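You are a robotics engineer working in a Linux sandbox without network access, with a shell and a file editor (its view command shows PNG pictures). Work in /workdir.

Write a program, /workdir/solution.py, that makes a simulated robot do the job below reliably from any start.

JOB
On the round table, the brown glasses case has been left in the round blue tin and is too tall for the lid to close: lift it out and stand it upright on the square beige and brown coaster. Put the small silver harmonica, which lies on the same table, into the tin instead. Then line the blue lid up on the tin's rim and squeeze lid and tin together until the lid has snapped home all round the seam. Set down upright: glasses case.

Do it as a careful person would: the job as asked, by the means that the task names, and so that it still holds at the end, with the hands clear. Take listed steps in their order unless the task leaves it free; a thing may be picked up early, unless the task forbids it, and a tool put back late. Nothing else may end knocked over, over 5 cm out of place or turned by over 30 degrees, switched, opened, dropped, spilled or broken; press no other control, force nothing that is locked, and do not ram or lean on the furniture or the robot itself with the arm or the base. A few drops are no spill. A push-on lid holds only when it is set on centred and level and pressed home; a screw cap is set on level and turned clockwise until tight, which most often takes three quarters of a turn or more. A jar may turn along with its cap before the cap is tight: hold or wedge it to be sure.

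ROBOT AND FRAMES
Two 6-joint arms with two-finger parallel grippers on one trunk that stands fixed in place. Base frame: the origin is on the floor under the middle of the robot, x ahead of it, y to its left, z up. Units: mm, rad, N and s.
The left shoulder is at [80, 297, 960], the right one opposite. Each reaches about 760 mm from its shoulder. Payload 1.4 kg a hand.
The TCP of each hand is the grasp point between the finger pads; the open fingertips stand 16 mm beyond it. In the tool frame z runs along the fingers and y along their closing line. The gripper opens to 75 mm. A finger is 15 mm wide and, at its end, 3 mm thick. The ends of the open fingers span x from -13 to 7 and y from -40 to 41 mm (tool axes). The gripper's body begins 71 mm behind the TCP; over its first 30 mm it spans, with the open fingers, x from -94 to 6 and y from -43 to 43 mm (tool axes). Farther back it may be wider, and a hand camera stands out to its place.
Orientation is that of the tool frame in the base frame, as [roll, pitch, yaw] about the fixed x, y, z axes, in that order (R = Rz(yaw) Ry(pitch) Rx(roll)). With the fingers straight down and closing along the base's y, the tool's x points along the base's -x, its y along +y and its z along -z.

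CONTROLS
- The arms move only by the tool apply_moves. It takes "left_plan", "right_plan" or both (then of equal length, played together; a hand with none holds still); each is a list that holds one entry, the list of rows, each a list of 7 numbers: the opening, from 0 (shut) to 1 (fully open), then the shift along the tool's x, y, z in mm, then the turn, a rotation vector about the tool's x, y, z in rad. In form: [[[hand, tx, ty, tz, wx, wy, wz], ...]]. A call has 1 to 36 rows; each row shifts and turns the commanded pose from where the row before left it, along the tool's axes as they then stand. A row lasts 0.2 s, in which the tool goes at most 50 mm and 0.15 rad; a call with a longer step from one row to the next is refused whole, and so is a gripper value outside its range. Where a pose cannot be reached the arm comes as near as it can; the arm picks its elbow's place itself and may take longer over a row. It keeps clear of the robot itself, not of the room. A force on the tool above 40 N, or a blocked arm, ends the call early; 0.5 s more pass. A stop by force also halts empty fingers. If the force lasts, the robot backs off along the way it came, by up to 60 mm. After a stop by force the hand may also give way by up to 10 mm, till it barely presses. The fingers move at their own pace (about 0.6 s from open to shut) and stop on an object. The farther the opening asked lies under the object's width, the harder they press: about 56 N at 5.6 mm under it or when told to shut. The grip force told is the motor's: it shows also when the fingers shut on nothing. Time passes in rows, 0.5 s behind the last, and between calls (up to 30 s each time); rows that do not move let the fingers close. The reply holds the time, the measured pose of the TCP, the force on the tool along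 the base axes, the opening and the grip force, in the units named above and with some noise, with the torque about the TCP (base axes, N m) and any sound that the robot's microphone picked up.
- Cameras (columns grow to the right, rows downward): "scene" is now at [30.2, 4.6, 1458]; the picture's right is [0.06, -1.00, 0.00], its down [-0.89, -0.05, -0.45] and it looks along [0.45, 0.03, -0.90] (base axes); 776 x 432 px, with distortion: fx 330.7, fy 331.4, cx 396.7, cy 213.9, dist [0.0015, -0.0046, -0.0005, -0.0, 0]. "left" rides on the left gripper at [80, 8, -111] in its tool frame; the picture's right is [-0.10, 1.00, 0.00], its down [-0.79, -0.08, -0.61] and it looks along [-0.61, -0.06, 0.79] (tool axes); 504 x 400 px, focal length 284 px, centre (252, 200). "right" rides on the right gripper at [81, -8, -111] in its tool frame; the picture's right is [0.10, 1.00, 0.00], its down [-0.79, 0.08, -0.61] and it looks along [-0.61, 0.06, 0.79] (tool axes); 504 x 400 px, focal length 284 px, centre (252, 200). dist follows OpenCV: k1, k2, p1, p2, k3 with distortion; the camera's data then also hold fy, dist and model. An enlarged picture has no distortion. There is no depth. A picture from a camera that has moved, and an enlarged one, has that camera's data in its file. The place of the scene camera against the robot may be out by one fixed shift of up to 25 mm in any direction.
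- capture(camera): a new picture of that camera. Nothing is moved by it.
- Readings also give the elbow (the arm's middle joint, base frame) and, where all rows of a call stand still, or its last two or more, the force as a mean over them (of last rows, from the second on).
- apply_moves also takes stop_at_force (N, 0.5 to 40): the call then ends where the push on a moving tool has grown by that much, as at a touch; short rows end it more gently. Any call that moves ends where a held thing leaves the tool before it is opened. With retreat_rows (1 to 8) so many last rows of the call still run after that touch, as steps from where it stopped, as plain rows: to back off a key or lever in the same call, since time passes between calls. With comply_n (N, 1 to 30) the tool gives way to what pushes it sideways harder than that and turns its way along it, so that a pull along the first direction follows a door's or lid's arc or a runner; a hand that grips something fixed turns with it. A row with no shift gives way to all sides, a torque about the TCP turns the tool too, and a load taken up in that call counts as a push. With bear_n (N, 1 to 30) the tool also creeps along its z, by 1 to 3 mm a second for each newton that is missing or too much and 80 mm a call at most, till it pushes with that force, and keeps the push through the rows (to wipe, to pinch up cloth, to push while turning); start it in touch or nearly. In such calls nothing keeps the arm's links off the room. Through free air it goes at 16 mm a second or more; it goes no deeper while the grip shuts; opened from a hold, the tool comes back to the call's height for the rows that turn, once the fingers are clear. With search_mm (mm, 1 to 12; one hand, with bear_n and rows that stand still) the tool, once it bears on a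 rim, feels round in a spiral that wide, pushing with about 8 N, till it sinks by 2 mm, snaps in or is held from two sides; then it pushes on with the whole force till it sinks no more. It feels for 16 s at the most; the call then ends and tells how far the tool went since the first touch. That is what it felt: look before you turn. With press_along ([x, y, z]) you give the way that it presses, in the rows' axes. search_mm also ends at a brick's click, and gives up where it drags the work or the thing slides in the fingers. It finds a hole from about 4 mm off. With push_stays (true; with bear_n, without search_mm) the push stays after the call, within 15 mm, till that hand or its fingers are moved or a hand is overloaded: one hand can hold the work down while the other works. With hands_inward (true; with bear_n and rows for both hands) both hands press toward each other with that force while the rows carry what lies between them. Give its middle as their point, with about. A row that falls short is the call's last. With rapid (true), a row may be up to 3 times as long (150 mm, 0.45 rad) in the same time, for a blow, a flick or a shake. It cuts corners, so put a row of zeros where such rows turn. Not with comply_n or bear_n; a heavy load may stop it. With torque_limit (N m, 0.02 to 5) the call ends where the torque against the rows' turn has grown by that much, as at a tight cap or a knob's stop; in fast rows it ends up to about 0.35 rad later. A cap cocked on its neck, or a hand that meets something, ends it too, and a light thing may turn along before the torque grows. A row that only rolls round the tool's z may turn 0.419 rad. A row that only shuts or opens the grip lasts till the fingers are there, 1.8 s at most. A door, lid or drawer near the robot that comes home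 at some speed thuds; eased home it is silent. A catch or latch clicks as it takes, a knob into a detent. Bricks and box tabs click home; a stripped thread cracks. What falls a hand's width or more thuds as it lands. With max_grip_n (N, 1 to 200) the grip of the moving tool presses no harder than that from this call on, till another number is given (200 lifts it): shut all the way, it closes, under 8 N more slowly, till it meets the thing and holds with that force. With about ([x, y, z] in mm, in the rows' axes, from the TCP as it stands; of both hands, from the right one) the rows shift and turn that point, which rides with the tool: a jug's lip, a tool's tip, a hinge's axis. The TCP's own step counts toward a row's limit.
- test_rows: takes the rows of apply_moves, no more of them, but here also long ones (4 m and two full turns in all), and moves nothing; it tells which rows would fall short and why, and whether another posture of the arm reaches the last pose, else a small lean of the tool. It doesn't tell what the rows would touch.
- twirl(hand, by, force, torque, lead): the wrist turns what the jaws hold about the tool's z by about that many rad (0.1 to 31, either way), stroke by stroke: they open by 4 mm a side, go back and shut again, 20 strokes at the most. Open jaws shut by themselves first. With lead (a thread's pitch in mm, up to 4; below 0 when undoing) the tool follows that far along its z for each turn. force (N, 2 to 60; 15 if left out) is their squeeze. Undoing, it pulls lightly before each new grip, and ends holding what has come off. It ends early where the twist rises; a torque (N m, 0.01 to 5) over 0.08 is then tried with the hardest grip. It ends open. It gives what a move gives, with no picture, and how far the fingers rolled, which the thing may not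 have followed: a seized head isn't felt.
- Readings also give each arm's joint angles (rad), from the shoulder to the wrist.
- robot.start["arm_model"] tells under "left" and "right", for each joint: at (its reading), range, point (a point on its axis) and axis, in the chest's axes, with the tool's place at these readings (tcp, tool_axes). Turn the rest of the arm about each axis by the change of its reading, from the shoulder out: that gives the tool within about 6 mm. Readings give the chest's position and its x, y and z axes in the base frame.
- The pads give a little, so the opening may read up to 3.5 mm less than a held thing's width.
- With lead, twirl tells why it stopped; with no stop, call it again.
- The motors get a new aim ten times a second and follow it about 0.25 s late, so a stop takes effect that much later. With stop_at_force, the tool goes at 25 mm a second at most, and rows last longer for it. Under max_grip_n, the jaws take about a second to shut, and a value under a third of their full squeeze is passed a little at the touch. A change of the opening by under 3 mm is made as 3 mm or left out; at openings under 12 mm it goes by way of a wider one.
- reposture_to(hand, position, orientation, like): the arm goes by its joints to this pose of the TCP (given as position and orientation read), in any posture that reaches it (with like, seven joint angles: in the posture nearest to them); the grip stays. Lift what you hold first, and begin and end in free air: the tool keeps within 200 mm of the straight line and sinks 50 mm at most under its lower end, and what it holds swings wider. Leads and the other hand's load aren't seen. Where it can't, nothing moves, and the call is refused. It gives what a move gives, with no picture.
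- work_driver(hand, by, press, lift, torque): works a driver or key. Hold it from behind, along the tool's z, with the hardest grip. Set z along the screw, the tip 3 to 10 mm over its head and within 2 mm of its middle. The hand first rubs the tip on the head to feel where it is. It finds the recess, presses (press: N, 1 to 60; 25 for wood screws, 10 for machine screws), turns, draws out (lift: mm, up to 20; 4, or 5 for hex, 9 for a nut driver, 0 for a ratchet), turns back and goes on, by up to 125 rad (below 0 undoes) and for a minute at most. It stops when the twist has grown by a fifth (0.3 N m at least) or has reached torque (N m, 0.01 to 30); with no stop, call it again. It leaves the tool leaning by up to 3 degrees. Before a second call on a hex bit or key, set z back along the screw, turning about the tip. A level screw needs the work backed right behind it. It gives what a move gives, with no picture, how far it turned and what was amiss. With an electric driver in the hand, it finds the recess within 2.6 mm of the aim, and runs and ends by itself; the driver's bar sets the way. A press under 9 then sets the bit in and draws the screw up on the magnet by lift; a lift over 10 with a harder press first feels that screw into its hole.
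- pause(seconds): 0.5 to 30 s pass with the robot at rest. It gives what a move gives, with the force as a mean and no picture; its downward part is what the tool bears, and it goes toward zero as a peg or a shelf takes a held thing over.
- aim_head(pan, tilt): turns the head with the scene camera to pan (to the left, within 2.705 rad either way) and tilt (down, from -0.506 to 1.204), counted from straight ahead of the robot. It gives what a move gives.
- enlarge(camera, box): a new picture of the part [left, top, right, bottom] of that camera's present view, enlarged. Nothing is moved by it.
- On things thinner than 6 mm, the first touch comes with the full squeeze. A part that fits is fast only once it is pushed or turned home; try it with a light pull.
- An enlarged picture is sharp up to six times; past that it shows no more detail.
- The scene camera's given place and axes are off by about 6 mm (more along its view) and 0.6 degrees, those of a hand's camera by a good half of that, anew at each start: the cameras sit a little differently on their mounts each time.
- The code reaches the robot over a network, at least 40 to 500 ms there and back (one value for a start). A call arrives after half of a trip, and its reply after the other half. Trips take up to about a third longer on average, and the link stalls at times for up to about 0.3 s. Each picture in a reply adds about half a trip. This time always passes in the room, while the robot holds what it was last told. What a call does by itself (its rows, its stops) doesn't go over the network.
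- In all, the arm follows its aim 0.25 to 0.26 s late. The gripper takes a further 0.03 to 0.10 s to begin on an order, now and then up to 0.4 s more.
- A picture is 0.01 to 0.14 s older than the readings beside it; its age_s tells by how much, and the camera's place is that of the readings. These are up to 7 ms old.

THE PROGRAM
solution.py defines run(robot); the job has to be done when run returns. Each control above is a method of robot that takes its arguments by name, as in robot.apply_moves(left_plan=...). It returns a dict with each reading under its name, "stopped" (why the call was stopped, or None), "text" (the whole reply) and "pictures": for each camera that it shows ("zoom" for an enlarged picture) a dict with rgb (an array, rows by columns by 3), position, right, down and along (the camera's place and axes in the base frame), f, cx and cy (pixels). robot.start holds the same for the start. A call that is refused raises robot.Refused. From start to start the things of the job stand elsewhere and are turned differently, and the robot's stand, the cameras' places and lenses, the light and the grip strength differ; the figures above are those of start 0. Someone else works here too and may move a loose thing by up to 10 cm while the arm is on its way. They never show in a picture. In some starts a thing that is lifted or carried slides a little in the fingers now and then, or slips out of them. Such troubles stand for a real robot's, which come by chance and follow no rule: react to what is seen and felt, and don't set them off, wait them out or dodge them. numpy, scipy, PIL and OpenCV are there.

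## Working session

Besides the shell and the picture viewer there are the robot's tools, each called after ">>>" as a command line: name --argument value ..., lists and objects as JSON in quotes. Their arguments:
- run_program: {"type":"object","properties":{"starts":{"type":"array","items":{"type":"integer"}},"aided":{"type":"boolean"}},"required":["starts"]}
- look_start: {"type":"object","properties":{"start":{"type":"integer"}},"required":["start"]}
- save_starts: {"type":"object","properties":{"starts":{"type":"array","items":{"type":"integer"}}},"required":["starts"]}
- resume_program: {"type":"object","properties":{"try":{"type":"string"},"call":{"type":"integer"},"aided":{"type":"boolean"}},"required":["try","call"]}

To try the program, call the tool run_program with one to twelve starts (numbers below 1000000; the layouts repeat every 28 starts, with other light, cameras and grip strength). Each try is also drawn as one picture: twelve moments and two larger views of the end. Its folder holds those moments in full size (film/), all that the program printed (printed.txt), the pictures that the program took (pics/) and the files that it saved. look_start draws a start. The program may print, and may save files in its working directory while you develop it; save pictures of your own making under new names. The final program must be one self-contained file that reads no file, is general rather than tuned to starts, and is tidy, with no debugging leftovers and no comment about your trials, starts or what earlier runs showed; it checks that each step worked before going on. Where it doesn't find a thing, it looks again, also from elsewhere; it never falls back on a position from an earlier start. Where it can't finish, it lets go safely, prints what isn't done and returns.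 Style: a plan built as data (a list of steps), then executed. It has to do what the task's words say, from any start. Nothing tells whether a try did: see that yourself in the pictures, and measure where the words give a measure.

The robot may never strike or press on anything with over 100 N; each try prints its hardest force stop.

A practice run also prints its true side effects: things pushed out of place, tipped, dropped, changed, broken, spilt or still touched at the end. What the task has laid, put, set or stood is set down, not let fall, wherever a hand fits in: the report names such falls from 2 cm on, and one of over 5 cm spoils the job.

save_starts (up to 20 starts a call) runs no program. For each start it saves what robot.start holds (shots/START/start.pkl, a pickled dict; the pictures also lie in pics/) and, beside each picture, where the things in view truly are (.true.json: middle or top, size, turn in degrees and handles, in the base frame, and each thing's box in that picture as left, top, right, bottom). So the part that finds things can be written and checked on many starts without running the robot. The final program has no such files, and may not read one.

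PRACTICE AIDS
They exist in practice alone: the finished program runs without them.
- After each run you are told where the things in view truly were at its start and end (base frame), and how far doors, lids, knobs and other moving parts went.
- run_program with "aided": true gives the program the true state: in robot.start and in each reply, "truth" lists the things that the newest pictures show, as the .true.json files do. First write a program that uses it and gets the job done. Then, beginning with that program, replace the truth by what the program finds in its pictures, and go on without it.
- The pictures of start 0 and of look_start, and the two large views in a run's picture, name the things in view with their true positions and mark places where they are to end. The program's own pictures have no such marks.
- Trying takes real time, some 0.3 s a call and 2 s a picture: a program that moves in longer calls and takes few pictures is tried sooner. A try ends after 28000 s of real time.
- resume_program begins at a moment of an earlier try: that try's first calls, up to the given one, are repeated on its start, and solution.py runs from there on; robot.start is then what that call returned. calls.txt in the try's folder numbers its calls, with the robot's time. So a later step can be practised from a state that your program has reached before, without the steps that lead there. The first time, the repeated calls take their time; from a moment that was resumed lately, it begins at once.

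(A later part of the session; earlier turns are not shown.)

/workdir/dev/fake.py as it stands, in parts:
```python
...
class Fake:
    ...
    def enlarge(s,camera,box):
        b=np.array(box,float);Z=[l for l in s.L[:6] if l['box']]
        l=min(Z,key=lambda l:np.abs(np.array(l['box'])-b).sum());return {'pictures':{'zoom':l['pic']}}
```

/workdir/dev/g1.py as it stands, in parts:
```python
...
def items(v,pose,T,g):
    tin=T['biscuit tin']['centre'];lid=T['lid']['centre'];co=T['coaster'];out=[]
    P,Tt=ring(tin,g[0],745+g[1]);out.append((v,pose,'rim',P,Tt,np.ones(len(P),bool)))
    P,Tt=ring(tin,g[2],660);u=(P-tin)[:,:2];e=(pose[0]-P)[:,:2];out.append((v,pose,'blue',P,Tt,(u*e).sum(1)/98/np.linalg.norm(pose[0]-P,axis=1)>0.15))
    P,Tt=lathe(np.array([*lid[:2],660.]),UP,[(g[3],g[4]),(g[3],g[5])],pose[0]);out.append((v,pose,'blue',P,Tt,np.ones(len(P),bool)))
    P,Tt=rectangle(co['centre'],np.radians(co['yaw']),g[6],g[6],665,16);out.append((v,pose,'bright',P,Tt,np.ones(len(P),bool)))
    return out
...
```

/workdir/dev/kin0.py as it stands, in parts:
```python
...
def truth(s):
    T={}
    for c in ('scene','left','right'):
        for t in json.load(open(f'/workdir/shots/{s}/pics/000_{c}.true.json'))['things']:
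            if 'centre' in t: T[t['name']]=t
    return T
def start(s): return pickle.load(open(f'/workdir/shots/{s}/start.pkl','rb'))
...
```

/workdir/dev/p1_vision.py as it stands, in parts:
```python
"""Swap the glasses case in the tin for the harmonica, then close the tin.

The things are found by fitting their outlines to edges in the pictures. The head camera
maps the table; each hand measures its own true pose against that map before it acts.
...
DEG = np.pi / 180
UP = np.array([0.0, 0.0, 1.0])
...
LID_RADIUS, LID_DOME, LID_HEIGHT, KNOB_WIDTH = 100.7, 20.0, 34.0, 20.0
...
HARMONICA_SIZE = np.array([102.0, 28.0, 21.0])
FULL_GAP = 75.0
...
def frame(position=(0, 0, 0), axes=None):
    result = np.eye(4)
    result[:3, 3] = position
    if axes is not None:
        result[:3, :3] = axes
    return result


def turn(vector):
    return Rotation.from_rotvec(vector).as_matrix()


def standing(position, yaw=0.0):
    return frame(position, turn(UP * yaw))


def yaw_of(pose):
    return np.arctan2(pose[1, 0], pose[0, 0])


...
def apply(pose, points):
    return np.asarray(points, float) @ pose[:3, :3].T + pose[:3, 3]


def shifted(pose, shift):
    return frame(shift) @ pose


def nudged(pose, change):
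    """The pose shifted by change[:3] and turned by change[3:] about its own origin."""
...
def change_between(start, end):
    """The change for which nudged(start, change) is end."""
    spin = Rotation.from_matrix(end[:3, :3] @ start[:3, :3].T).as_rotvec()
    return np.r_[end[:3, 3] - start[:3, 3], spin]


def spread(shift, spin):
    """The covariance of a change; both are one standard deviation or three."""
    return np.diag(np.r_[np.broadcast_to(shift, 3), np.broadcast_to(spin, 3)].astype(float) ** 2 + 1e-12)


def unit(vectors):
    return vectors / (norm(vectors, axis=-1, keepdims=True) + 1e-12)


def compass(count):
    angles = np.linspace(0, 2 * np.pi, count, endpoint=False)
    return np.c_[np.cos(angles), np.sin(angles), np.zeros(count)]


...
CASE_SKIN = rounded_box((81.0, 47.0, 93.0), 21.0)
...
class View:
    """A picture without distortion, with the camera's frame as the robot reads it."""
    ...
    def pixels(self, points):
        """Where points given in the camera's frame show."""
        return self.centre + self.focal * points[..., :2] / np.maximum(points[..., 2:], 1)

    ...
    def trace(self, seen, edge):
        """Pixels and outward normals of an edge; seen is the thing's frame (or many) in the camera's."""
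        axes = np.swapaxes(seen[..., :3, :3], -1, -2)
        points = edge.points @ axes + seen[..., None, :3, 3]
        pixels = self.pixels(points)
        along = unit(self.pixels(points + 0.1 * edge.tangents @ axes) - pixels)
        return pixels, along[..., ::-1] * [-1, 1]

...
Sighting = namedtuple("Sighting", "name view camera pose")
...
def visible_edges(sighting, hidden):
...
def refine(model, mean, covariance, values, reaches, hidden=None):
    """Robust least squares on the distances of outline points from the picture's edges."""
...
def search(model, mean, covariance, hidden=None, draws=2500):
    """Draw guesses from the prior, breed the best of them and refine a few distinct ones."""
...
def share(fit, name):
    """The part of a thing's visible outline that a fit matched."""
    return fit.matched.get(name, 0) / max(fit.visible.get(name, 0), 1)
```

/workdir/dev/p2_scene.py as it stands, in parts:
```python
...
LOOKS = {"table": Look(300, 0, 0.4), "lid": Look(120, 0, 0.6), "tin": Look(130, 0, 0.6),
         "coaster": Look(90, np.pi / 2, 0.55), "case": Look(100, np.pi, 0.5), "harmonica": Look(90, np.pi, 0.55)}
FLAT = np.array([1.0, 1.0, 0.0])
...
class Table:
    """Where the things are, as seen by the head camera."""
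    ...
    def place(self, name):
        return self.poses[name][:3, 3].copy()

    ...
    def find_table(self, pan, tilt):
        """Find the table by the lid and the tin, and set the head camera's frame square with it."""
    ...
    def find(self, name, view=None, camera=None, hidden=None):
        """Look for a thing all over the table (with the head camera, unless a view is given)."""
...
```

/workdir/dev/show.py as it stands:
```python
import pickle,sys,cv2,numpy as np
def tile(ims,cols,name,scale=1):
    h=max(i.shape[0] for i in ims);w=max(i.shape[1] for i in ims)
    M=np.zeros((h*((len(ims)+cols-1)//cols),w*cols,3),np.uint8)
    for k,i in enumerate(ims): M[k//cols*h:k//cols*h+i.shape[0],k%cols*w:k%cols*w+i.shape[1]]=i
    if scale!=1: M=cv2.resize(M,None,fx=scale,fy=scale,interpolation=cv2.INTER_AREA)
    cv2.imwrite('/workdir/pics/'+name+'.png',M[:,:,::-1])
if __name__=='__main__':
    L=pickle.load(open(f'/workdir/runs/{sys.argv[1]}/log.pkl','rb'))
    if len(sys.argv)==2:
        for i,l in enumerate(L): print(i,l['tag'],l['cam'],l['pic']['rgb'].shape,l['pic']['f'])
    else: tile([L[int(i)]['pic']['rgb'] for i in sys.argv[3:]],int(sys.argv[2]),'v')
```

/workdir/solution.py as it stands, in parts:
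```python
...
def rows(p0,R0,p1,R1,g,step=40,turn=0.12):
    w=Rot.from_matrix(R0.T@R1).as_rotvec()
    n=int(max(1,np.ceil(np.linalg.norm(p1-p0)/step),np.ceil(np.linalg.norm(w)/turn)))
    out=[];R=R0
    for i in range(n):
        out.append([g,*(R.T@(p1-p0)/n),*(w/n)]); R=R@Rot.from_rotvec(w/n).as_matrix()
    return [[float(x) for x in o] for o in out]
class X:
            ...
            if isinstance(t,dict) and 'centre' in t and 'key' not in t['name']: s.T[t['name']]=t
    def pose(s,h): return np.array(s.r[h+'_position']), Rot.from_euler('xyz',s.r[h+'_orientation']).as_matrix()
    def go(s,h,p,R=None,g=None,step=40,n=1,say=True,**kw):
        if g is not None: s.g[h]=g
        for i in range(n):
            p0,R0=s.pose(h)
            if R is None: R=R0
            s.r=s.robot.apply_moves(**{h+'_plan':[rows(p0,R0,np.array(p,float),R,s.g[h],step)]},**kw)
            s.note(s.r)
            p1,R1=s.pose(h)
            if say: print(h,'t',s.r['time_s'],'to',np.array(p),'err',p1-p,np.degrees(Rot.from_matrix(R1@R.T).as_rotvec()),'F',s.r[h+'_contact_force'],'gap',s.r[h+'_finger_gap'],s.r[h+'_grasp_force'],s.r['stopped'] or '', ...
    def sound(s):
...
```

```bash
cd /workdir/dev; time python3 r2.py; python3 - <<'E'
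from kin0 import *
for s in range(28):
    T=truth(s); print(s,T['biscuit tin']['centre'][:2],T['glasses case']['yaw'],T['coaster']['yaw'],T['coaster']['centre'][:2], start(s)['left_position'],start(s)['right_position'])
E
```

```text
(np.float64(508.08190323691764), np.float64(-0.2709957791788092), np.float64(-0.7998335058196502), np.float64(0.5293135218189562)) 507.88161231201804
(np.float64(516.3446651248751), np.float64(0.32975820345782425), np.float64(1.2001883833055684), np.float64(-0.23076752991905472)) 516.2110145885184
0 [627.0, -46.0] -169.0   left (90.0, 35, -20, -30, -47)   right (40.0, 35, 0, -10, 12)
1 [561.0, 68.0] 32.0   left (35.0, 20, 0, -30, -59)   right (40.0, 30, 0, -20, 4)
2 [595.0, 17.0] 73.0   left (40.0, 0, -20, 0, -97)   right (50.0, 40, 0, -20, -41)
3 [573.0, -48.0] -151.0   left (50.0, -10, 20, 0, 111)   right (25.0, 20, 0, -10, -3)
4 [596.0, -44.0] -2.0   left (50.0, 40, 0, -20, -29)   right (30.0, 30, 0, 0, 26)
5 [677.0, 17.0] 60.0   left None   right (100.0, 45, -20, -30, -38)
6 [571.0, 3.0] -95.0   left None   right (45.0, 35, -5, 0, -54)
7 [595.0, -17.0] 178.0   left (40.0, 40, 0, 0, -26)   right (35.0, 35, 0, 0, 28)
8 [651.0, -31.0] -152.0   left None   right (45.0, 40, 0, -10, -3)
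9 [534.0, -59.0] 75.0   left (30.0, 0, -15, 0, -109)   right (15.0, 15, 0, 0, -47)
10 [549.0, -35.0] -70.0   left (55.0, 20, 10, -30, 37)   right (20.0, 0, 10, 0, 94)
11 [588.0, -6.0] 157.0   left (35.0, 30, 0, -10, -7)   right (50.0, 35, 5, -10, 53)
12 [590.0, -28.0] -86.0   left None   right (30.0, 0, 15, 0, 110)
13 [609.0, -67.0] -9.0   left (65.0, 40, -5, -30, -25)   right (35.0, 30, 0, -10, 31)
14 [535.0, -25.0] 69.0   left (35.0, 5, 15, 0, 73)   right (20.0, 20, 0, 0, -38)
15 [580.0, -68.0] 76.0   left None   right (30.0, 30, 0, 0, -52)
16 [618.0, -40.0] -8.0   left (85.0, 30, -20, -30, -28)   right (40.0, 40, 0, 0, 30)
17 [550.0, 12.0] 165.0   left (25.0, 20, 0, -10, -15)   right (35.0, 30, 0, -10, 48)
18 [534.0, -65.0] -72.0   left (35.0, 35, 0, 0, 32)   right (10.0, 0, 5, 0, 94)
19 [566.0, 60.0] -52.0   left (30.0, 20, 5, 0, 26)   right None
20 [630.0, -30.0] -1.0   left (65.0, 40, -5, -30, -29)   right (45.0, 40, 0, -10, 24)
21 [578.0, 7.0] 102.0   left None   right (45.0, 0, 15, 30, 102)
22 [592.0, -33.0] -112.0   left None   right (35.0, 35, 0, 0, -40)
23 [566.0, 77.0] -158.0   left (50.0, 35, 0, -30, -48)   right (50.0, 35, 0, -30, 14)
24 [563.0, 19.0] 164.0   left (65.0, 25, 15, -20, -12)   right (55.0, 15, 15, -20, 49)
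25 [508.0, 13.0] 89.0   left (20.0, 5, 5, -10, 56)   right (20.0, 20, 0, 0, -54)
26 [659.0, 15.0] 22.0   left (90.0, 35, -20, -30, -52)   right (65.0, 45, 5, -20, 7)
27 [601.0, -44.0] 130.0   left None   right (40.0, 0, -20, 0, -101)
0 [480.0, 230.0] 90.0 90.0 [615.0, 120.0] [298.9, 256.8, 935.9] [271.7, -11.3, 938.0]
1 [430.0, 280.0] 90.0 90.0 [565.0, 170.0] [317.9, 352.0, 1022.7] [272.1, -1.3, 937.2]
2 [380.0, 280.0] 90.0 90.0 [515.0, 170.0] [374.4, 402.4, 936.4] [273.3, -13.2, 937.7]
3 [430.0, 230.0] 90.0 90.0 [565.0, 120.0] [322.7, 229.1, 968.7] [272.0, -12.1, 937.1]
4 [430.0, 230.0] 90.0 90.0 [565.0, 120.0] [383.6, 315.0, 936.2] [270.9, -36.2, 936.9]
5 [480.0, 280.0] 90.0 90.0 [615.0, 170.0] [354.8, 280.0, 974.6] [271.3, -17.1, 960.6]
6 [430.0, 230.0] 90.0 90.0 [565.0, 120.0] [292.4, 264.7, 998.1] [267.5, -45.9, 936.9]
7 [430.0, 230.0] 90.0 90.0 [565.0, 120.0] [321.7, 230.2, 1010.7] [270.7, -26.0, 937.4]
8 [480.0, 230.0] 90.0 90.0 [615.0, 120.0] [378.4, 368.5, 937.1] [271.7, -34.0, 936.6]
9 [430.0, 230.0] 90.0 90.0 [565.0, 120.0] [316.9, 230.7, 982.5] [271.8, -2.9, 971.7]
10 [430.0, 230.0] 90.0 90.0 [565.0, 120.0] [314.5, 240.2, 959.9] [271.8, -16.2, 957.9]
11 [380.0, 280.0] 90.0 90.0 [515.0, 170.0] [358.2, 348.0, 959.4] [273.1, 1.0, 937.3]
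12 [480.0, 230.0] 90.0 90.0 [615.0, 120.0] [307.8, 295.5, 1023.2] [271.9, -22.8, 937.5]
13 [480.0, 230.0] 90.0 90.0 [615.0, 120.0] [373.7, 332.7, 936.4] [270.3, -42.4, 936.4]
14 [380.0, 230.0] 90.0 90.0 [515.0, 120.0] [295.7, 263.2, 1024.7] [270.8, -41.1, 936.5]
15 [430.0, 230.0] 90.0 90.0 [565.0, 120.0] [318.9, 231.3, 995.9] [272.9, -24.1, 936.8]
16 [480.0, 230.0] 90.0 90.0 [615.0, 120.0] [319.3, 231.2, 1014.5] [270.8, -22.0, 986.8]
17 [380.0, 280.0] 90.0 90.0 [515.0, 170.0] [281.4, 277.0, 936.0] [270.8, 33.0, 937.9]
18 [430.0, 230.0] 90.0 90.0 [565.0, 120.0] [312.1, 296.0, 1010.2] [271.3, -11.6, 937.0]
19 [430.0, 280.0] 90.0 90.0 [565.0, 170.0] [301.7, 299.1, 936.0] [272.7, -22.3, 936.7]
20 [430.0, 230.0] 90.0 90.0 [565.0, 120.0] [379.7, 277.0, 935.9] [272.0, -14.5, 962.7]
21 [480.0, 230.0] 90.0 90.0 [615.0, 120.0] [285.9, 272.9, 1017.2] [272.1, -27.2, 936.9]
22 [380.0, 230.0] 90.0 90.0 [515.0, 120.0] [325.8, 307.9, 936.8] [271.8, -12.8, 937.0]
23 [430.0, 280.0] 90.0 90.0 [565.0, 170.0] [315.7, 321.4, 970.4] [271.7, 10.1, 937.7]
24 [430.0, 230.0] 90.0 90.0 [565.0, 120.0] [293.6, 262.0, 995.4] [273.3, -13.5, 962.1]
25 [380.0, 280.0] 90.0 90.0 [515.0, 170.0] [261.5, 343.1, 1011.5] [271.4, 36.8, 938.1]
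26 [480.0, 280.0] 90.0 90.0 [615.0, 170.0] [276.3, 282.6, 1008.2] [272.4, -4.9, 937.0]
27 [380.0, 230.0] 90.0 90.0 [515.0, 120.0] [347.8, 267.7, 937.2] [271.1, -15.1, 936.1]
real	0m12.170s
user	0m11.876s
sys	0m0.082s
```

```bash
cd /workdir/dev; cat > p3_hand.py <<'E'


# ---------------------------------------------------------------------------- the hands

SHOULDERS = {"left": np.array([60.0, 300.0, 960.0]), "right": np.array([60.0, -300.0, 960.0])}
WRIST_REACH, WRIST_ROLL = 505.0, 1.92
FINGERS_DOWN = np.diag([-1.0, 1.0, -1.0])
FINGER_TIP = 16.0
# Corners of a finger (y counted from its inner face) and of the gripper's body, in the tool frame.
FINGER = np.array([(6, 0, 16), (-6, 0, 16), (6, 3, 16), (-6, 3, 16), (-30, 0, -15), (6, 7, -8),
                   (6, 0, -58), (6, 27, -58), (-60, 0, -58), (-60, 27, -58)], float)
BODY = np.array([(x, y, z) for x in (6, -94) for y in (43, -43) for z in (-71, -101)], float)
PLANAR = np.eye(6)[[0, 1, 5]]


def hand_pose(position, yaw=0.0, tilt=0.0, roll=0.0):
    """Fingers down, leaning by tilt toward the direction yaw and by roll to the left of it."""
    angles = np.stack(np.broadcast_arrays(yaw, roll, -np.asarray(tilt)), axis=-1)
    result = np.tile(np.eye(4), angles.shape[:-1] + (1, 1))
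    result[..., :3, :3] = Rotation.from_euler("ZXY", angles).as_matrix() @ FINGERS_DOWN
    result[..., :3, 3] = position
    return result


def finger_corners(gap):
    return [(FINGER + [0, gap / 2, 0]) * [1, side, 1] for side in (1, -1)]


class Hand:
    """One arm with its gripper and camera. Its poses are true ones, on the map of the table."""

    def __init__(self, robot, side, table):
        self.robot, self.side, self.table = robot, side, table
        self.reply = robot.start
        self.opening = 1.0
        self.error, self.doubt = np.zeros(6), spread(16, 3.5 * DEG)
        self.mount = inv(self.reading) @ View(robot.start["pictures"][side]).camera
        self.calibrated = False
        self.load, self.grip = None, None

    @property
    def reading(self):
        axes = Rotation.from_euler("xyz", self.reply[self.side + "_orientation"]).as_matrix()
        return frame(self.reply[self.side + "_position"], axes)

    @property
    def pose(self):
        return nudged(self.reading, self.error)

    @property
    def gap(self):
        return self.reply[self.side + "_finger_gap"]

    def bearing(self, position):
        """The direction from the shoulder to a position."""
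        way = position - SHOULDERS[self.side]
        return np.arctan2(way[..., 1], way[..., 0])

    def strain(self, poses):
        """By how many mm the wrist would have to reach too far; a roll past its stop counts, too."""
        across, along = poses[..., :3, 0], poses[..., :3, 2]
        knuckle = poses[..., :3, 3] - 44.4 * across - 166 * along
        outward = unit((knuckle - SHOULDERS[self.side]) * FLAT)
        sideways = np.cross(UP, outward)
        link = unit(along - sideways * np.sum(along * sideways, axis=-1, keepdims=True))
        axis = np.cross(link, sideways)
        roll = np.arctan2(np.sum(across * np.cross(axis, along), axis=-1), -np.sum(across * axis, axis=-1))
        reach = norm(knuckle - 74 * link - 20 * outward - SHOULDERS[self.side], axis=-1)
        return np.maximum(reach - WRIST_REACH, 100 * (np.abs(roll) - WRIST_ROLL))

    # -------- moving

    def coordinates(self, pose):
        """Position, yaw, tilt and roll, with the yaw counted the way the wrist can turn."""
        yaw, roll, pitch = Rotation.from_matrix(pose[:3, :3] @ FINGERS_DOWN).as_euler("ZXY")
        bearing = self.bearing(pose[:3, 3])
        return np.r_[pose[:3, 3], bearing + (yaw - bearing + np.pi) % (2 * np.pi) - np.pi, -pitch, roll]

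    def play(self, rows, **options):
        """Run rows of shifts and turns; tells whether they ran to their end."""
        before = self.reading
        for first in range(0, len(rows), 36):
            plan = [[self.opening, *map(float, row)] for row in rows[first:first + 36]]
            self.reply = self.robot.apply_moves(**{self.side + "_plan": [plan]}, **options)
            if self.reply["stopped"]:
                break
        change = change_between(before, self.reading)
        way = min(norm(change[:3]) / 200 + norm(change[3:]), 1.5)
        self.doubt = self.doubt + spread(1.5 + 5 * way, (0.4 + 1.5 * way) * DEG)
        return not self.reply["stopped"]

    def move(self, *poses, step=35.0, **options):
        """Go through these poses; tells whether nothing stopped the hand."""
        path = [self.reading]
        for pose in poses:
            start = self.coordinates(path[-1])
            way = self.coordinates(nudged(pose, -self.error)) - start
            count = int(max(norm(way[:3]) / step, np.abs(way[3:]).sum() / 0.13)) + 1
            path += [hand_pose(point[:3], *point[3:]) for point in start + np.outer(np.arange(1, count + 1) / count, way)]
        return self.play([change_between(np.eye(4), inv(a) @ b) for a, b in zip(path, path[1:])], **options)

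    def set_gap(self, gap, **options):
        self.opening = float(np.clip(gap / FULL_GAP, 0, 1))
        self.play(np.zeros((2, 6)), **options)

    # -------- seeing

    def calibrate(self):
        """Correct the camera's place on the gripper by where it sees the open fingertips."""
        lens = self.robot.start["pictures"][self.side]
        u, v = View(lens).pixels(apply(inv(self.mount), [-8, 0, 0]))
        box = [int(u - 125), int(v - 95), int(u + 125), int(v + 95)]
        view = View(self.robot.enlarge(camera=self.side, box=box)["pictures"]["zoom"])
        mount = inv(self.reading) @ view.camera
        fit = search(lambda x: [Sighting("fingers", view, nudged(mount, x), np.eye(4))],
                     np.zeros(6), spread(3.5, 0.3 * DEG), draws=1000)
        if share(fit, "fingers") > 0.7:
            self.mount, self.calibrated = nudged(self.mount, fit.values), True
        return fit

    def blind_spots(self, view):
        """A test for the points that the other things, the gripper and its load hide from this view."""
        solids = finger_corners(self.gap) + [BODY]
        if self.load:
            solids.append(apply(self.grip, SOLIDS[self.load]))
        masks = np.zeros((2,) + view.rgb.shape[:2], np.uint8)
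        for k, corners in enumerate(solids):
            hull = cv2.convexHull(view.pixels(apply(inv(self.mount), corners)).astype(np.int32))
            cv2.fillConvexPoly(masks[int(k == 3)], hull, 1)
        gripper, load = (cv2.dilate(mask, np.ones((11, 11))) > 0 for mask in masks)

        def hidden(sighting, points):
            if sighting.view is not view:
                return np.zeros(len(points), bool)
            u, v = np.clip(view.pixels(apply(inv(sighting.camera), points)), 0, view.size - 1).astype(int).T
            if sighting.name == self.load:
                return gripper[v, u]
            return gripper[v, u] | load[v, u] | self.table.hidden(sighting, points)

        return hidden

    def picture(self):
        return View(self.robot.capture(camera=self.side)["pictures"][self.side])

    def look(self, target=None):
        """Measure where the hand truly is, and where a target lies as seen from here."""
        view = self.picture()
        hidden, reading, poses = self.blind_spots(view), self.reading, dict(self.table.poses)

        def model(x):
            camera = nudged(reading, x[..., :6]) @ self.mount
            return [Sighting(name, view, camera, nudged(pose, x[..., 6 + 3 * k:9 + 3 * k] @ PLANAR) if x.shape[-1] > 6 else pose)
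                    for k, (name, pose) in enumerate(poses.items())]

        rough = search(model, self.error, self.doubt, hidden)
        slack = [(3.0, 3.0, 3 * DEG) if name == target else (1.2, 1.2, 1 * DEG) for name in poses]
        doubt = np.diag(np.r_[np.zeros(6), np.ravel(slack) ** 2])
        doubt[:6, :6] = self.doubt
        rest = np.zeros(3 * len(poses))
        fit = refine(model, np.r_[self.error, rest], doubt, np.r_[rough.values, rest], (6, 4, 3, 3), hidden)
        self.error, self.doubt = fit.values[:6], fit.covariance[:6, :6]
        for sighting in model(fit.values):
            if sighting.name == target and share(fit, target) >= LOOKS[target].proof:
                self.table.poses[target] = sighting.pose
        self.debug(view, model(fit.values), fit, hidden)
        return fit


def box_corners(size):
    return np.array([(x, y, z) for x in (-0.5, 0.5) for y in (-0.5, 0.5) for z in (0, 1)]) * size


SOLIDS = {"case": CASE_SKIN, "harmonica": box_corners(HARMONICA_SIZE),
          "lid": np.vstack([LID_RADIUS * compass(36) + UP * height for height in (0, 13)])}
E
cat > dbg.py <<'E'


# ======== dev harness
import pickle, time
np.set_printoptions(precision=1, suppress=True, linewidth=170)
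TRUE = {}
NAMES = {"tin": "biscuit tin", "lid": "lid", "coaster": "coaster", "case": "glasses case", "harmonica": "harmonica"}
COUNT = [0]
def draw(view, sightings, hidden, tag):
    im = np.ascontiguousarray(view.rgb.copy())
    for s in sightings:
        if s.view is not view: continue
        for e in visible_edges(s, hidden):
            for u, v in view.trace(inv(s.camera) @ s.pose, e)[0]:
                cv2.circle(im, (int(round(u * 4)), int(round(v * 4))), 4, (255, 0, 0), -1, cv2.LINE_AA, 2)
    COUNT[0] += 1
    cv2.putText(im, f"{COUNT[0]} {tag}", (4, 16), 0, 0.55, (255, 255, 0), 1)
    cv2.imwrite(f"o{COUNT[0]:02d}.png", im[:, :, ::-1])
    return COUNT[0]
def vec(v): return np.r_[v[:3], np.degrees(v[3:])]
def _debug(self, view, sightings, fit, hidden):
    k = draw(view, sightings, hidden, self.side)
    print(f" look#{k} {self.side} at", vec(self.coordinates(self.pose)), "err", vec(self.error), "sd", vec(np.sqrt(np.diag(self.doubt))),
          " ".join(f"{n[:3]}{fit.matched[n]}/{fit.visible[n]}" for n in fit.visible))
Hand.debug = _debug
class Spy:
    def __init__(s, robot):
        s.r = robot; s.start = robot.start; s.Refused = robot.Refused; s.note(robot.start); s.n = 0; s.log = []; s.loud = True
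    def note(s, r):
        for t in r.get("truth") or []:
            if isinstance(t, dict) and "centre" in t and "key" not in t["name"]: TRUE[t["name"]] = t
    def __getattr__(s, name):
        f = getattr(s.r, name)
        def call(**k):
            r = f(**k); s.n += 1; s.note(r)
            s.log.append((name, k, {a: b for a, b in r.items() if a != "truth"}, dict(TRUE)))
            if name == "apply_moves":
                extra = [l for l in r["text"].split("\n") if l.strip() and not l.startswith(("time_s", "left", "right", "chest", "head"))]
                for h in ("left", "right"):
                    if h + "_plan" in k and (s.loud or extra or r["stopped"]):
                        print(f"  c{s.n} t{r['time_s']:.0f} {h[0]} p", np.array(r[h + "_position"]), "F", np.array(r[h + "_contact_force"]), "gap", r[h + "_finger_gap"], r[h + "_grasp_force"], r["stopped"] or "", extra or "")
            return r
        return call
    def save(s): pickle.dump(s.log, open("log.pkl", "wb"))
def tell(robot, *names):
    robot.capture(camera="scene")
    for n in names:
        t = TRUE.get(NAMES[n]); print("   TRUE", n, t and (t["centre"], t["yaw"], t["tilt"], t["foot_top_z"]))
def keep(table, *hands):
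    pickle.dump((table.poses, table.camera, {k: v for k, v in table.lens.items()}, [{k: v for k, v in h.__dict__.items() if k not in ("robot", "table")} for h in hands]), open(f"state{table.robot.n}.pkl", "wb"))
    print("kept state at call", table.robot.n)
def restore(robot, path):
    poses, camera, lens, hs = pickle.load(open(path, "rb"))
    table = Table.__new__(Table); table.robot, table.poses, table.camera, table.lens = robot, poses, camera, lens
    hands = []
    for d in hs:
        h = Hand.__new__(Hand); h.__dict__.update(d); h.robot, h.table = robot, table; hands.append(h)
    return table, hands
E
cat > build.sh <<'E'
#!/bin/bash
cd /workdir/dev; cat p1_vision.py p2_scene.py p3_hand.py "$@" > ../solution.py; python3 -m py_compile ../solution.py
E
chmod +x build.sh
cat > e3.py <<'E'
def run(robot):
    robot = Spy(robot)
    try: go(robot)
    finally: robot.save()
def go(robot):
    table = Table(robot)
    L, R = Hand(robot, "left", table), Hand(robot, "right", table)
    R.move(hand_pose([250, -280, 980])); L.move(hand_pose([250, 420, 1020]))
    print(table.find_table(0.25, 1.05), [table.find(n) for n in ("coaster", "case", "harmonica")])
    for n, p in table.poses.items(): print(n, p[:3, 3], round(yaw_of(p) / DEG, 1))
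    tin = table.place("tin")
    L.move(hand_pose(tin + [0, -60, 240], -60 * DEG, 0))
    fit = L.calibrate(); print("cal", vec(fit.values), fit.matched, fit.visible)
    L.look("case")
    def grasp():
        c = table.poses["case"]; yaw = (yaw_of(c) % np.pi) - np.pi
        return hand_pose(c[:3, 3] + 60 * UP, yaw, 25 * DEG)
    for k in range(2):
        L.move(shifted(grasp(), 70 * UP)); L.look("case")
    L.move(grasp(), step=20); L.look("case")
    L.move(grasp()); L.look("case")
    L.set_gap(0, max_grip_n=30)
    L.load, L.grip = "case", inv(L.pose) @ table.poses.pop("case")
    L.look()
    tell(robot, "case")
    L.move(shifted(L.pose, 130 * UP), step=25); L.look()
    tell(robot, "case")
    co = table.poses["coaster"]
    yaw = (yaw_of(co) + np.pi / 4) % (np.pi / 2) - np.pi / 4
    def put():
        goal = standing(table.place("coaster") + 5 * UP, yaw) @ inv(L.grip)
        if abs(L.coordinates(goal)[3]) > 2: goal = standing(table.place("coaster") + 5 * UP, yaw + np.pi) @ inv(L.grip)
        return goal
    print("strain", L.strain(put()), vec(L.coordinates(put())))
    L.move(shifted(put(), 130 * UP), step=25); L.look("coaster")
    L.move(shifted(put(), 30 * UP), step=25); L.look("coaster")
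    tell(robot, "case")
    L.move(shifted(put(), 12 * UP)); L.look("coaster")
    tell(robot, "case")
    for k in range(5):
        L.move(shifted(L.pose, -4 * UP)); tell(robot, "case")
    L.set_gap(75); tell(robot, "case")
    L.load = None; table.poses["case"] = L.pose @ L.grip
    L.move(shifted(L.pose, 100 * UP), step=25); L.look("case")
    tell(robot, "case", "coaster")
    keep(table, L, R)
    lid = table.place("lid")
    L.move(hand_pose(lid + 130 * UP, -35 * DEG)); L.look("lid")
    L.move(hand_pose(table.place("lid") + 70 * UP, -35 * DEG)); L.look("lid")
    L.move(hand_pose(table.place("lid") + 70 * UP, -35 * DEG, 40 * DEG)); L.look("lid")
    robot.enlarge(camera="left", box=[170, 100, 340, 235])
    keep(table, L, R)
E
./build.sh dbg.py e3.py
```

```text
(no output)
```

>>> run_program --starts '[1]' --aided true

```text
start 1: the program ran to its end; ended at 45 s after 59 calls; force stops 0; side effects: none; picture: runs/006_start1/film.png
truly, at the start (base frame, mm): glasses case middle [430.0, 280.0, 709.0], turned 90.0 degrees; coaster middle [565.0, 170.0, 662.0], turned 90.0 degrees; harmonica middle [561.0, 68.0, 670.0], turned 32.0 degrees; biscuit tin top [430.0, 280.0, 664.0], turned 90.0 degrees; biscuit tin middle [430.0, 280.0, 702.0], turned 90.0 degrees; lid middle [390.0, 70.0, 677.0], turned 90.0 degrees; controller piano seventh d key middle [290.0, 569.0, 758.0], slid to -0.0 (shut 0.0, open 10.0); controller piano seventh e key middle [316.0, 571.0, 758.0], slid to -0.0 (shut 0.0, open 10.0); controller piano seventh f key middle [335.0, 571.0, 758.0], slid to -0.0 (shut 0.0, open 10.0); controller piano seventh c key middle [264.0, 566.0, 758.0], slid to -0.0 (shut 0.0, open 10.0); controller piano sixth b key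 middle [246.0, 564.0, 758.0], slid to -0.0 (shut 0.0, open 10.0); controller piano seventh g key middle [360.0, 574.0, 758.0], slid to -0.0 (shut 0.0, open 10.0); controller piano sixth a key middle [220.0, 561.0, 758.0], slid to -0.0 (shut 0.0, open 10.0); controller piano seventh a key middle [385.0, 576.0, 758.0], slid to -0.0 (shut 0.0, open 10.0); controller piano seventh d sharp key middle [301.0, 604.0, 770.0], slid to -0.0 (shut 0.0, open 10.0); controller piano sixth g key middle [195.0, 559.0, 758.0], slid to -0.0 (shut 0.0, open 10.0)
truly, at the end (base frame, mm): glasses case middle [566.0, 168.0, 710.0], turned -180.0 degrees; coaster middle [565.0, 170.0, 662.0], turned 90.0 degrees; harmonica middle [561.0, 68.0, 670.0], turned 32.0 degrees; biscuit tin top [430.0, 280.0, 664.0], turned 90.0 degrees; biscuit tin middle [430.0, 280.0, 702.0], turned 90.0 degrees; lid middle [390.0, 70.0, 677.0], turned 90.0 degrees; mixer power switch middle [504.0, -296.0, 888.0], turned to 46.0 degrees (shut 0.0, open 46.0); mixer gain knob middle [475.0, -413.0, 896.0], turned to 108.0 degrees (shut 0.0, open 270.0); mixer keys level knob middle [498.0, -373.0, 896.0], turned to 162.0 degrees (shut 0.0, open 270.0); mixer main knob middle [521.0, -334.0, 896.0], turned to 162.0 degrees (shut 0.0, open 270.0); mixer mic plug middle [505.0, -433.0, 945.0], turned 60.0 degrees; mixer spare plug middle [520.0, -407.0, 945.0], turned 60.0 degrees; mixer keys plug middle [538.0, -381.0, 938.0], turned 60.0 degrees; mixer mute button middle [550.0, -309.0, 896.0], slid to -0.0 (shut 0.0, open 3.0); mixer synth plug middle [549.0, -361.0, 938.0], turned 60.0 degrees; stage piano second c key middle [265.0, -526.0, 768.0], slid to -0.0 (shut 0.0, open 10.0)
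truly, parts that move: controller piano seventh d key slides from 0 (shut) to 10 (open) mm: -0 at the start, -0 to -0 on the way, -0 at the end; controller piano seventh e key slides from 0 (shut) to 10 (open) mm: -0 at the start, -0 to -0 on the way, -0 at the end; controller piano seventh f key slides from 0 (shut) to 10 (open) mm: -0 at the start, -0 to -0 on the way, -0 at the end; controller piano seventh c key slides from 0 (shut) to 10 (open) mm: -0 at the start, -0 to -0 on the way, -0 at the end; controller piano sixth b key slides from 0 (shut) to 10 (open) mm: -0 at the start, -0 to -0 on the way, -0 at the end; controller piano seventh g key slides from 0 (shut) to 10 (open) mm: -0 at the start, -0 to -0 on the way, -0 at the end; controller piano sixth a key slides from 0 (shut) to 10 (open) mm: -0 at the start, -0 to -0 on the way, -0 at the end; controller piano seventh a key slides from 0 (shut) to 10 (open) mm: -0 at the start, -0 to -0 on the way, -0 at the end
har16/16 tab12/26
  c32 t27 l p [567.6 163.1 757.4] F [ 3.2 -1.   0.1] gap 43.6 27.8  
 look#9 left at [586.8 163.3 772.9  -0.7  25.9  -0.4] err [19.2  0.2 15.5 -0.7  1.1 -0.1] sd [1.1 1.2 0.5 0.4 0.5 0.5] tin6/6 har28/29 coa19/19 tab8/19
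   TRUE case ([568.0, 168.0, 745.0], 180.0, 0, [699.0, 790.0])
  c35 t29 l p [563.1 164.6 732.2] F [-1.5 -0.2  1.2] gap 43.6 27.7  
 look#10 left at [582.5 165.  748.3  -0.3  24.6  -0.1] err [19.4  0.4 16.1 -0.7  1.1 -0.1] sd [1.  1.  0.4 0.3 0.4 0.4] tin8/8 har28/29 coa29/30 tab9/16
   TRUE case ([563.0, 169.0, 720.0], -180.0, 1, [674.0, 765.0])
  c38 t30 l p [563.6 164.1 729.3] F [-3.   1.7  2.1] gap 43.6 28.1  
   TRUE case ([563.0, 169.0, 716.0], -180.0, 1, [671.0, 762.0])
  c40 t31 l p [563.1 164.2 725.2] F [-6.4  3.1  2.1] gap 43.6 27.3  
   TRUE case ([563.0, 169.0, 712.0], -180.0, 1, [667.0, 758.0])
  c42 t32 l p [564.6 163.5 723.1] F [-1.4  1.2  2.3] gap 43.6 27.1  
   TRUE case ([565.0, 168.0, 710.0], -180.0, 0, [665.0, 756.0])
  c44 t33 l p [565.3 163.5 722.5] F [-4.2  1.1  4.2] gap 43.6 27.8  
   TRUE case ([565.0, 168.0, 710.0], -180.0, 0, [665.0, 755.0])
  c46 t34 l p [566.  163.5 722.1] F [-5.7  1.9  4.4] gap 43.6 27.4  
   TRUE case ([566.0, 168.0, 710.0], -180.0, 0, [665.0, 755.0])
  c48 t36 l p [566.4 164.3 722.9] F [-1.1  0.5  0.2] gap 74.6 0.1  
   TRUE case ([566.0, 168.0, 710.0], -180.0, 0, [665.0, 755.0])
  c50 t38 l p [562.4 164.2 800.9] F [ 3.7 -0.7 -3.5] gap 74.6 0.0  
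 look#11 left at [581.3 164.8 814.9  -0.3  24.2   0.1] err [18.9  0.6 14.  -0.7  0.9 -0.1] sd [1.2 1.3 0.7 0.4 0.4 0.4] coa15/15 har28/29 tin6/6 cas33/39 tab14/29
   TRUE case ([566.0, 168.0, 710.0], -180.0, 0, [665.0, 755.0])
   TRUE coaster ([565.0, 170.0, 662.0], 90.0, 0, [660.0, 665.0])
kept state at call 52
  c53 t40 l p [394.9  66.7 801.3] F [ 4.6 -3.1 -0.9] gap 74.6 0.0  
 look#12 left at [414.8  69.6 817.5 -33.8   0.6   1.2] err [19.9  2.9 16.2  0.3  1.   0.7] sd [1.3 1.2 0.3 0.2 0.2 0.4] coa26/26 lid45/45 har11/11 tin15/15 cas31/37 tab23/25
  c55 t42 l p [391.6  63.8 737.3] F [-2.8  1.9  1. ] gap 74.6 0.1  
 look#13 left at [412.1  67.6 753.8 -34.4   0.4   0.7] err [20.5  3.8 16.5  0.4  0.9  0.9] sd [1.3 1.3 0.2 0.3 0.3 0.4] coa7/9 lid41/41 har8/8 tin6/6 cas14/19 tab16/18
  c57 t44 l p [384.7  65.2 721.9] F [ 2.2 -1.7 -4.4] gap 74.6 0.0  
 look#14 left at [406.8  68.1 733.8 -37.3  38.1  -1. ] err [22.1  2.9 11.9  0.2  1.4 -0.7] sd [1.8 1.9 0.2 0.2 0.2 0.6] coa15/15 lid44/45 har11/15 cas17/20 tab18/21
kept state at call 59
```

```bash
cd /workdir/runs/006_start1; head -40 printed.txt | cut -c1-220; ls; cat > /workdir/dev/t.py <<'E'
import sys,cv2,glob
sys.path.insert(0,'/workdir/dev')
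from show import tile
run=glob.glob('/workdir/runs/'+sys.argv[1]+'*')[0]
fs=[f'{run}/o{int(k):02d}.png' if k.isdigit() else f'{run}/{k}' for k in sys.argv[4:]]
tile([cv2.imread(f)[:,:,::-1] for f in fs],int(sys.argv[2]),'v',float(sys.argv[3]))
E
ls pics | tail -3; python3 /workdir/dev/t.py 006 3 0.9 1 3 5 6 8 10 13 14 pics/$(ls pics | grep zoom.png | tail -1)
```

```text
  c1 t2 r p [ 252.6 -282.3  980.1] F [ 1.4  1.4 -0.7] gap 75.0 0.1  
  c2 t4 l p [ 251.8  420.6 1018.8] F [5.1 0.3 2.9] gap 75.0 0.1  
True [True, True, True]
lid [408.9  68.1 678.2] -0.0
tin [450.3 278.  678.2] -0.0
table [527.6 162.9 678.2] 0.0
coaster [584.7 166.7 678.2] -0.4
case [451.4 278.9 682.2] 91.0
harmonica [579.   65.5 678.2] 31.0
  c13 t10 l p [447.9 215.9 922.4] F [-8.8  4.1 -3. ] gap 75.0 0.0  
cal [-2.7 -1.   1.1 -0.3 -0.1  0.2] {np.str_('fingers'): 63} {np.str_('fingers'): 64}
 look#1 left at [467.1 213.3 938.6 -59.3   0.5  -0.3] err [19.2 -2.6 16.2 -0.4  0.9  0.6] sd [1.4 1.1 0.7 0.2 0.2 0.3] coa31/31 lid53/53 har36/36 tin35/35 cas22/22 tab30/43
  c16 t13 l p [433.1 280.3 799.6] F [-5.2 -2.1  0.4] gap 75.0 0.0  
 look#2 left at [452.2 277.2 819.3 -90.9  24.6  -0.2] err [19.1 -3.1 19.7 -0.6  1.   0.4] sd [1.2 1.1 0.2 0.1 0.2 0.3] coa16/17 lid27/29 har14/15 tin40/41 cas36/36 tab20/27
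  c18 t14 l p [432.9 280.3 793.7] F [ 4.1 -0.9  1.2] gap 75.0 0.2  
 look#3 left at [451.5 277.3 813.1 -90.8  25.1   0.2] err [18.6 -3.  19.4 -0.7  1.   0.3] sd [1.  1.  0.2 0.1 0.1 0.3] coa15/16 lid23/26 har13/14 tin43/43 cas37/37 tab20/25
  c20 t16 l p [430.5 278.8 721.6] F [-2.1  0.   3.5] gap 75.0 0.1  
 look#4 left at [450.7 277.7 741.  -91.1  25.7  -0.3] err [20.2 -1.1 19.4 -1.2  1.3  0.3] sd [1.1 1.1 0.2 0.1 0.1 1. ] tin25/25 cas29/44 tab2/2
  c22 t17 l p [426.8 278.8 718.8] F [1.3 0.  0.4] gap 75.0 0.2  
 look#5 left at [447.1 278.1 737.9 -91.5  25.5  -0.4] err [20.3 -0.7 19.1 -1.2  1.4  0.3] sd [1.  1.  0.2 0.1 0.1 1. ] tin27/27 cas28/48
  c24 t20 l p [427.  279.2 718.7] F [ 2.2 -0.4 -0.2] gap 43.7 27.9  
 look#6 left at [447.2 278.7 737.8 -91.7  25.1  -0.3] err [20.2 -0.5 19.1 -1.1  1.3  0.3] sd [1.  1.  0.2 0.2 0.1 1.1] tin23/23
   TRUE case ([427.0, 280.0, 709.0], 89.0, 0, [664.0, 754.0])
  c27 t22 l p [423.7 279.3 840.7] F [ 4.2  0.4 -3.3] gap 43.6 27.2  
 look#7 left at [442.8 277.3 859.6 -91.3  24.9  -1.2] err [19.1 -2.  18.9 -0.8  1.   0.8] sd [1.4 1.3 0.3 0.2 0.2 0.3] coa20/23 lid12/12 har32/36 tin29/30 tab23/28
   TRUE case ([423.0, 280.0, 831.0], 89.0, 1, [785.0, 876.0])
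strain -44.80729514542105 [583.6 164.6 738.8  -0.3  25.3  -0.3]
  c30 t26 l p [564.1 167.7 859.3] F [-7.7  3.2 -1.5] gap 43.6 27.8  
 look#8 left at [582.1 167.2 875.4  -1.2  25.9  -0.2] err [18.  -0.5 16.1 -0.7  1.3  0.5] sd [4.1 3.2 2.  0.6 0.9 1.4] coa14/14 har16/16 tab12/26
  c32 t27 l p [567.6 163.1 757.4] F [ 3.2 -1.   0.1] gap 43.6 27.8  
 look#9 left at [586.8 163.3 772.9  -0.7  25.9  -0.4] err [19.2  0.2 15.5 -0.7  1.1 -0.1] sd [1.1 1.2 0.5 0.4 0.5 0.5] tin6/6 har28/29 coa19/19 tab8/19
   TRUE case ([568.0, 168.0, 745.0], 180.0, 0, [699.0, 790.0])
  c35 t29 l p [563.1 164.6 732.2] F [-1.5 -0.2  1.2] gap 43.6 27.7  
 look#10 left at [582.5 165.  748.3  -0.3  24.6  -0.1] err [19.4  0.4 16.1 -0.7  1.1 -0.1] sd [1.  1.  0.4 0.3 0.4 0.4] tin8/8 har28/29 coa29/30 tab9/16
   TRUE case ([563.0, 169.0, 720.0], -180.0, 1, [674.0, 765.0])
  c38 t30 l p [563.6 164.1 729.3] F [-3.   1.7  2.1] gap 43.6 28.1  
   TRUE case ([563.0, 169.0, 716.0], -180.0, 1, [671.0, 762.0])
  c40 t31 l p [563.1 164.2 725.2] F [-6.4  3.1  2.1] gap 43.6 27.3  
   TRUE case ([563.0, 169.0, 712.0], -180.0, 1, [667.0, 758.0])
  c42 t32 l p [564.6 163.5 723.1] F [-1.4  1.2  2.3] gap 43.6 27.1  
calls.txt
film
film.png
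log.pkl
o01.png
o02.png
o03.png
o04.png
o05.png
o06.png
o07.png
o08.png
o09.png
o10.png
o11.png
o12.png
o13.png
o14.png
pics
printed.txt
solution.py
state52.pkl
state59.pkl
063_left.png
064_zoom.json
064_zoom.png
```

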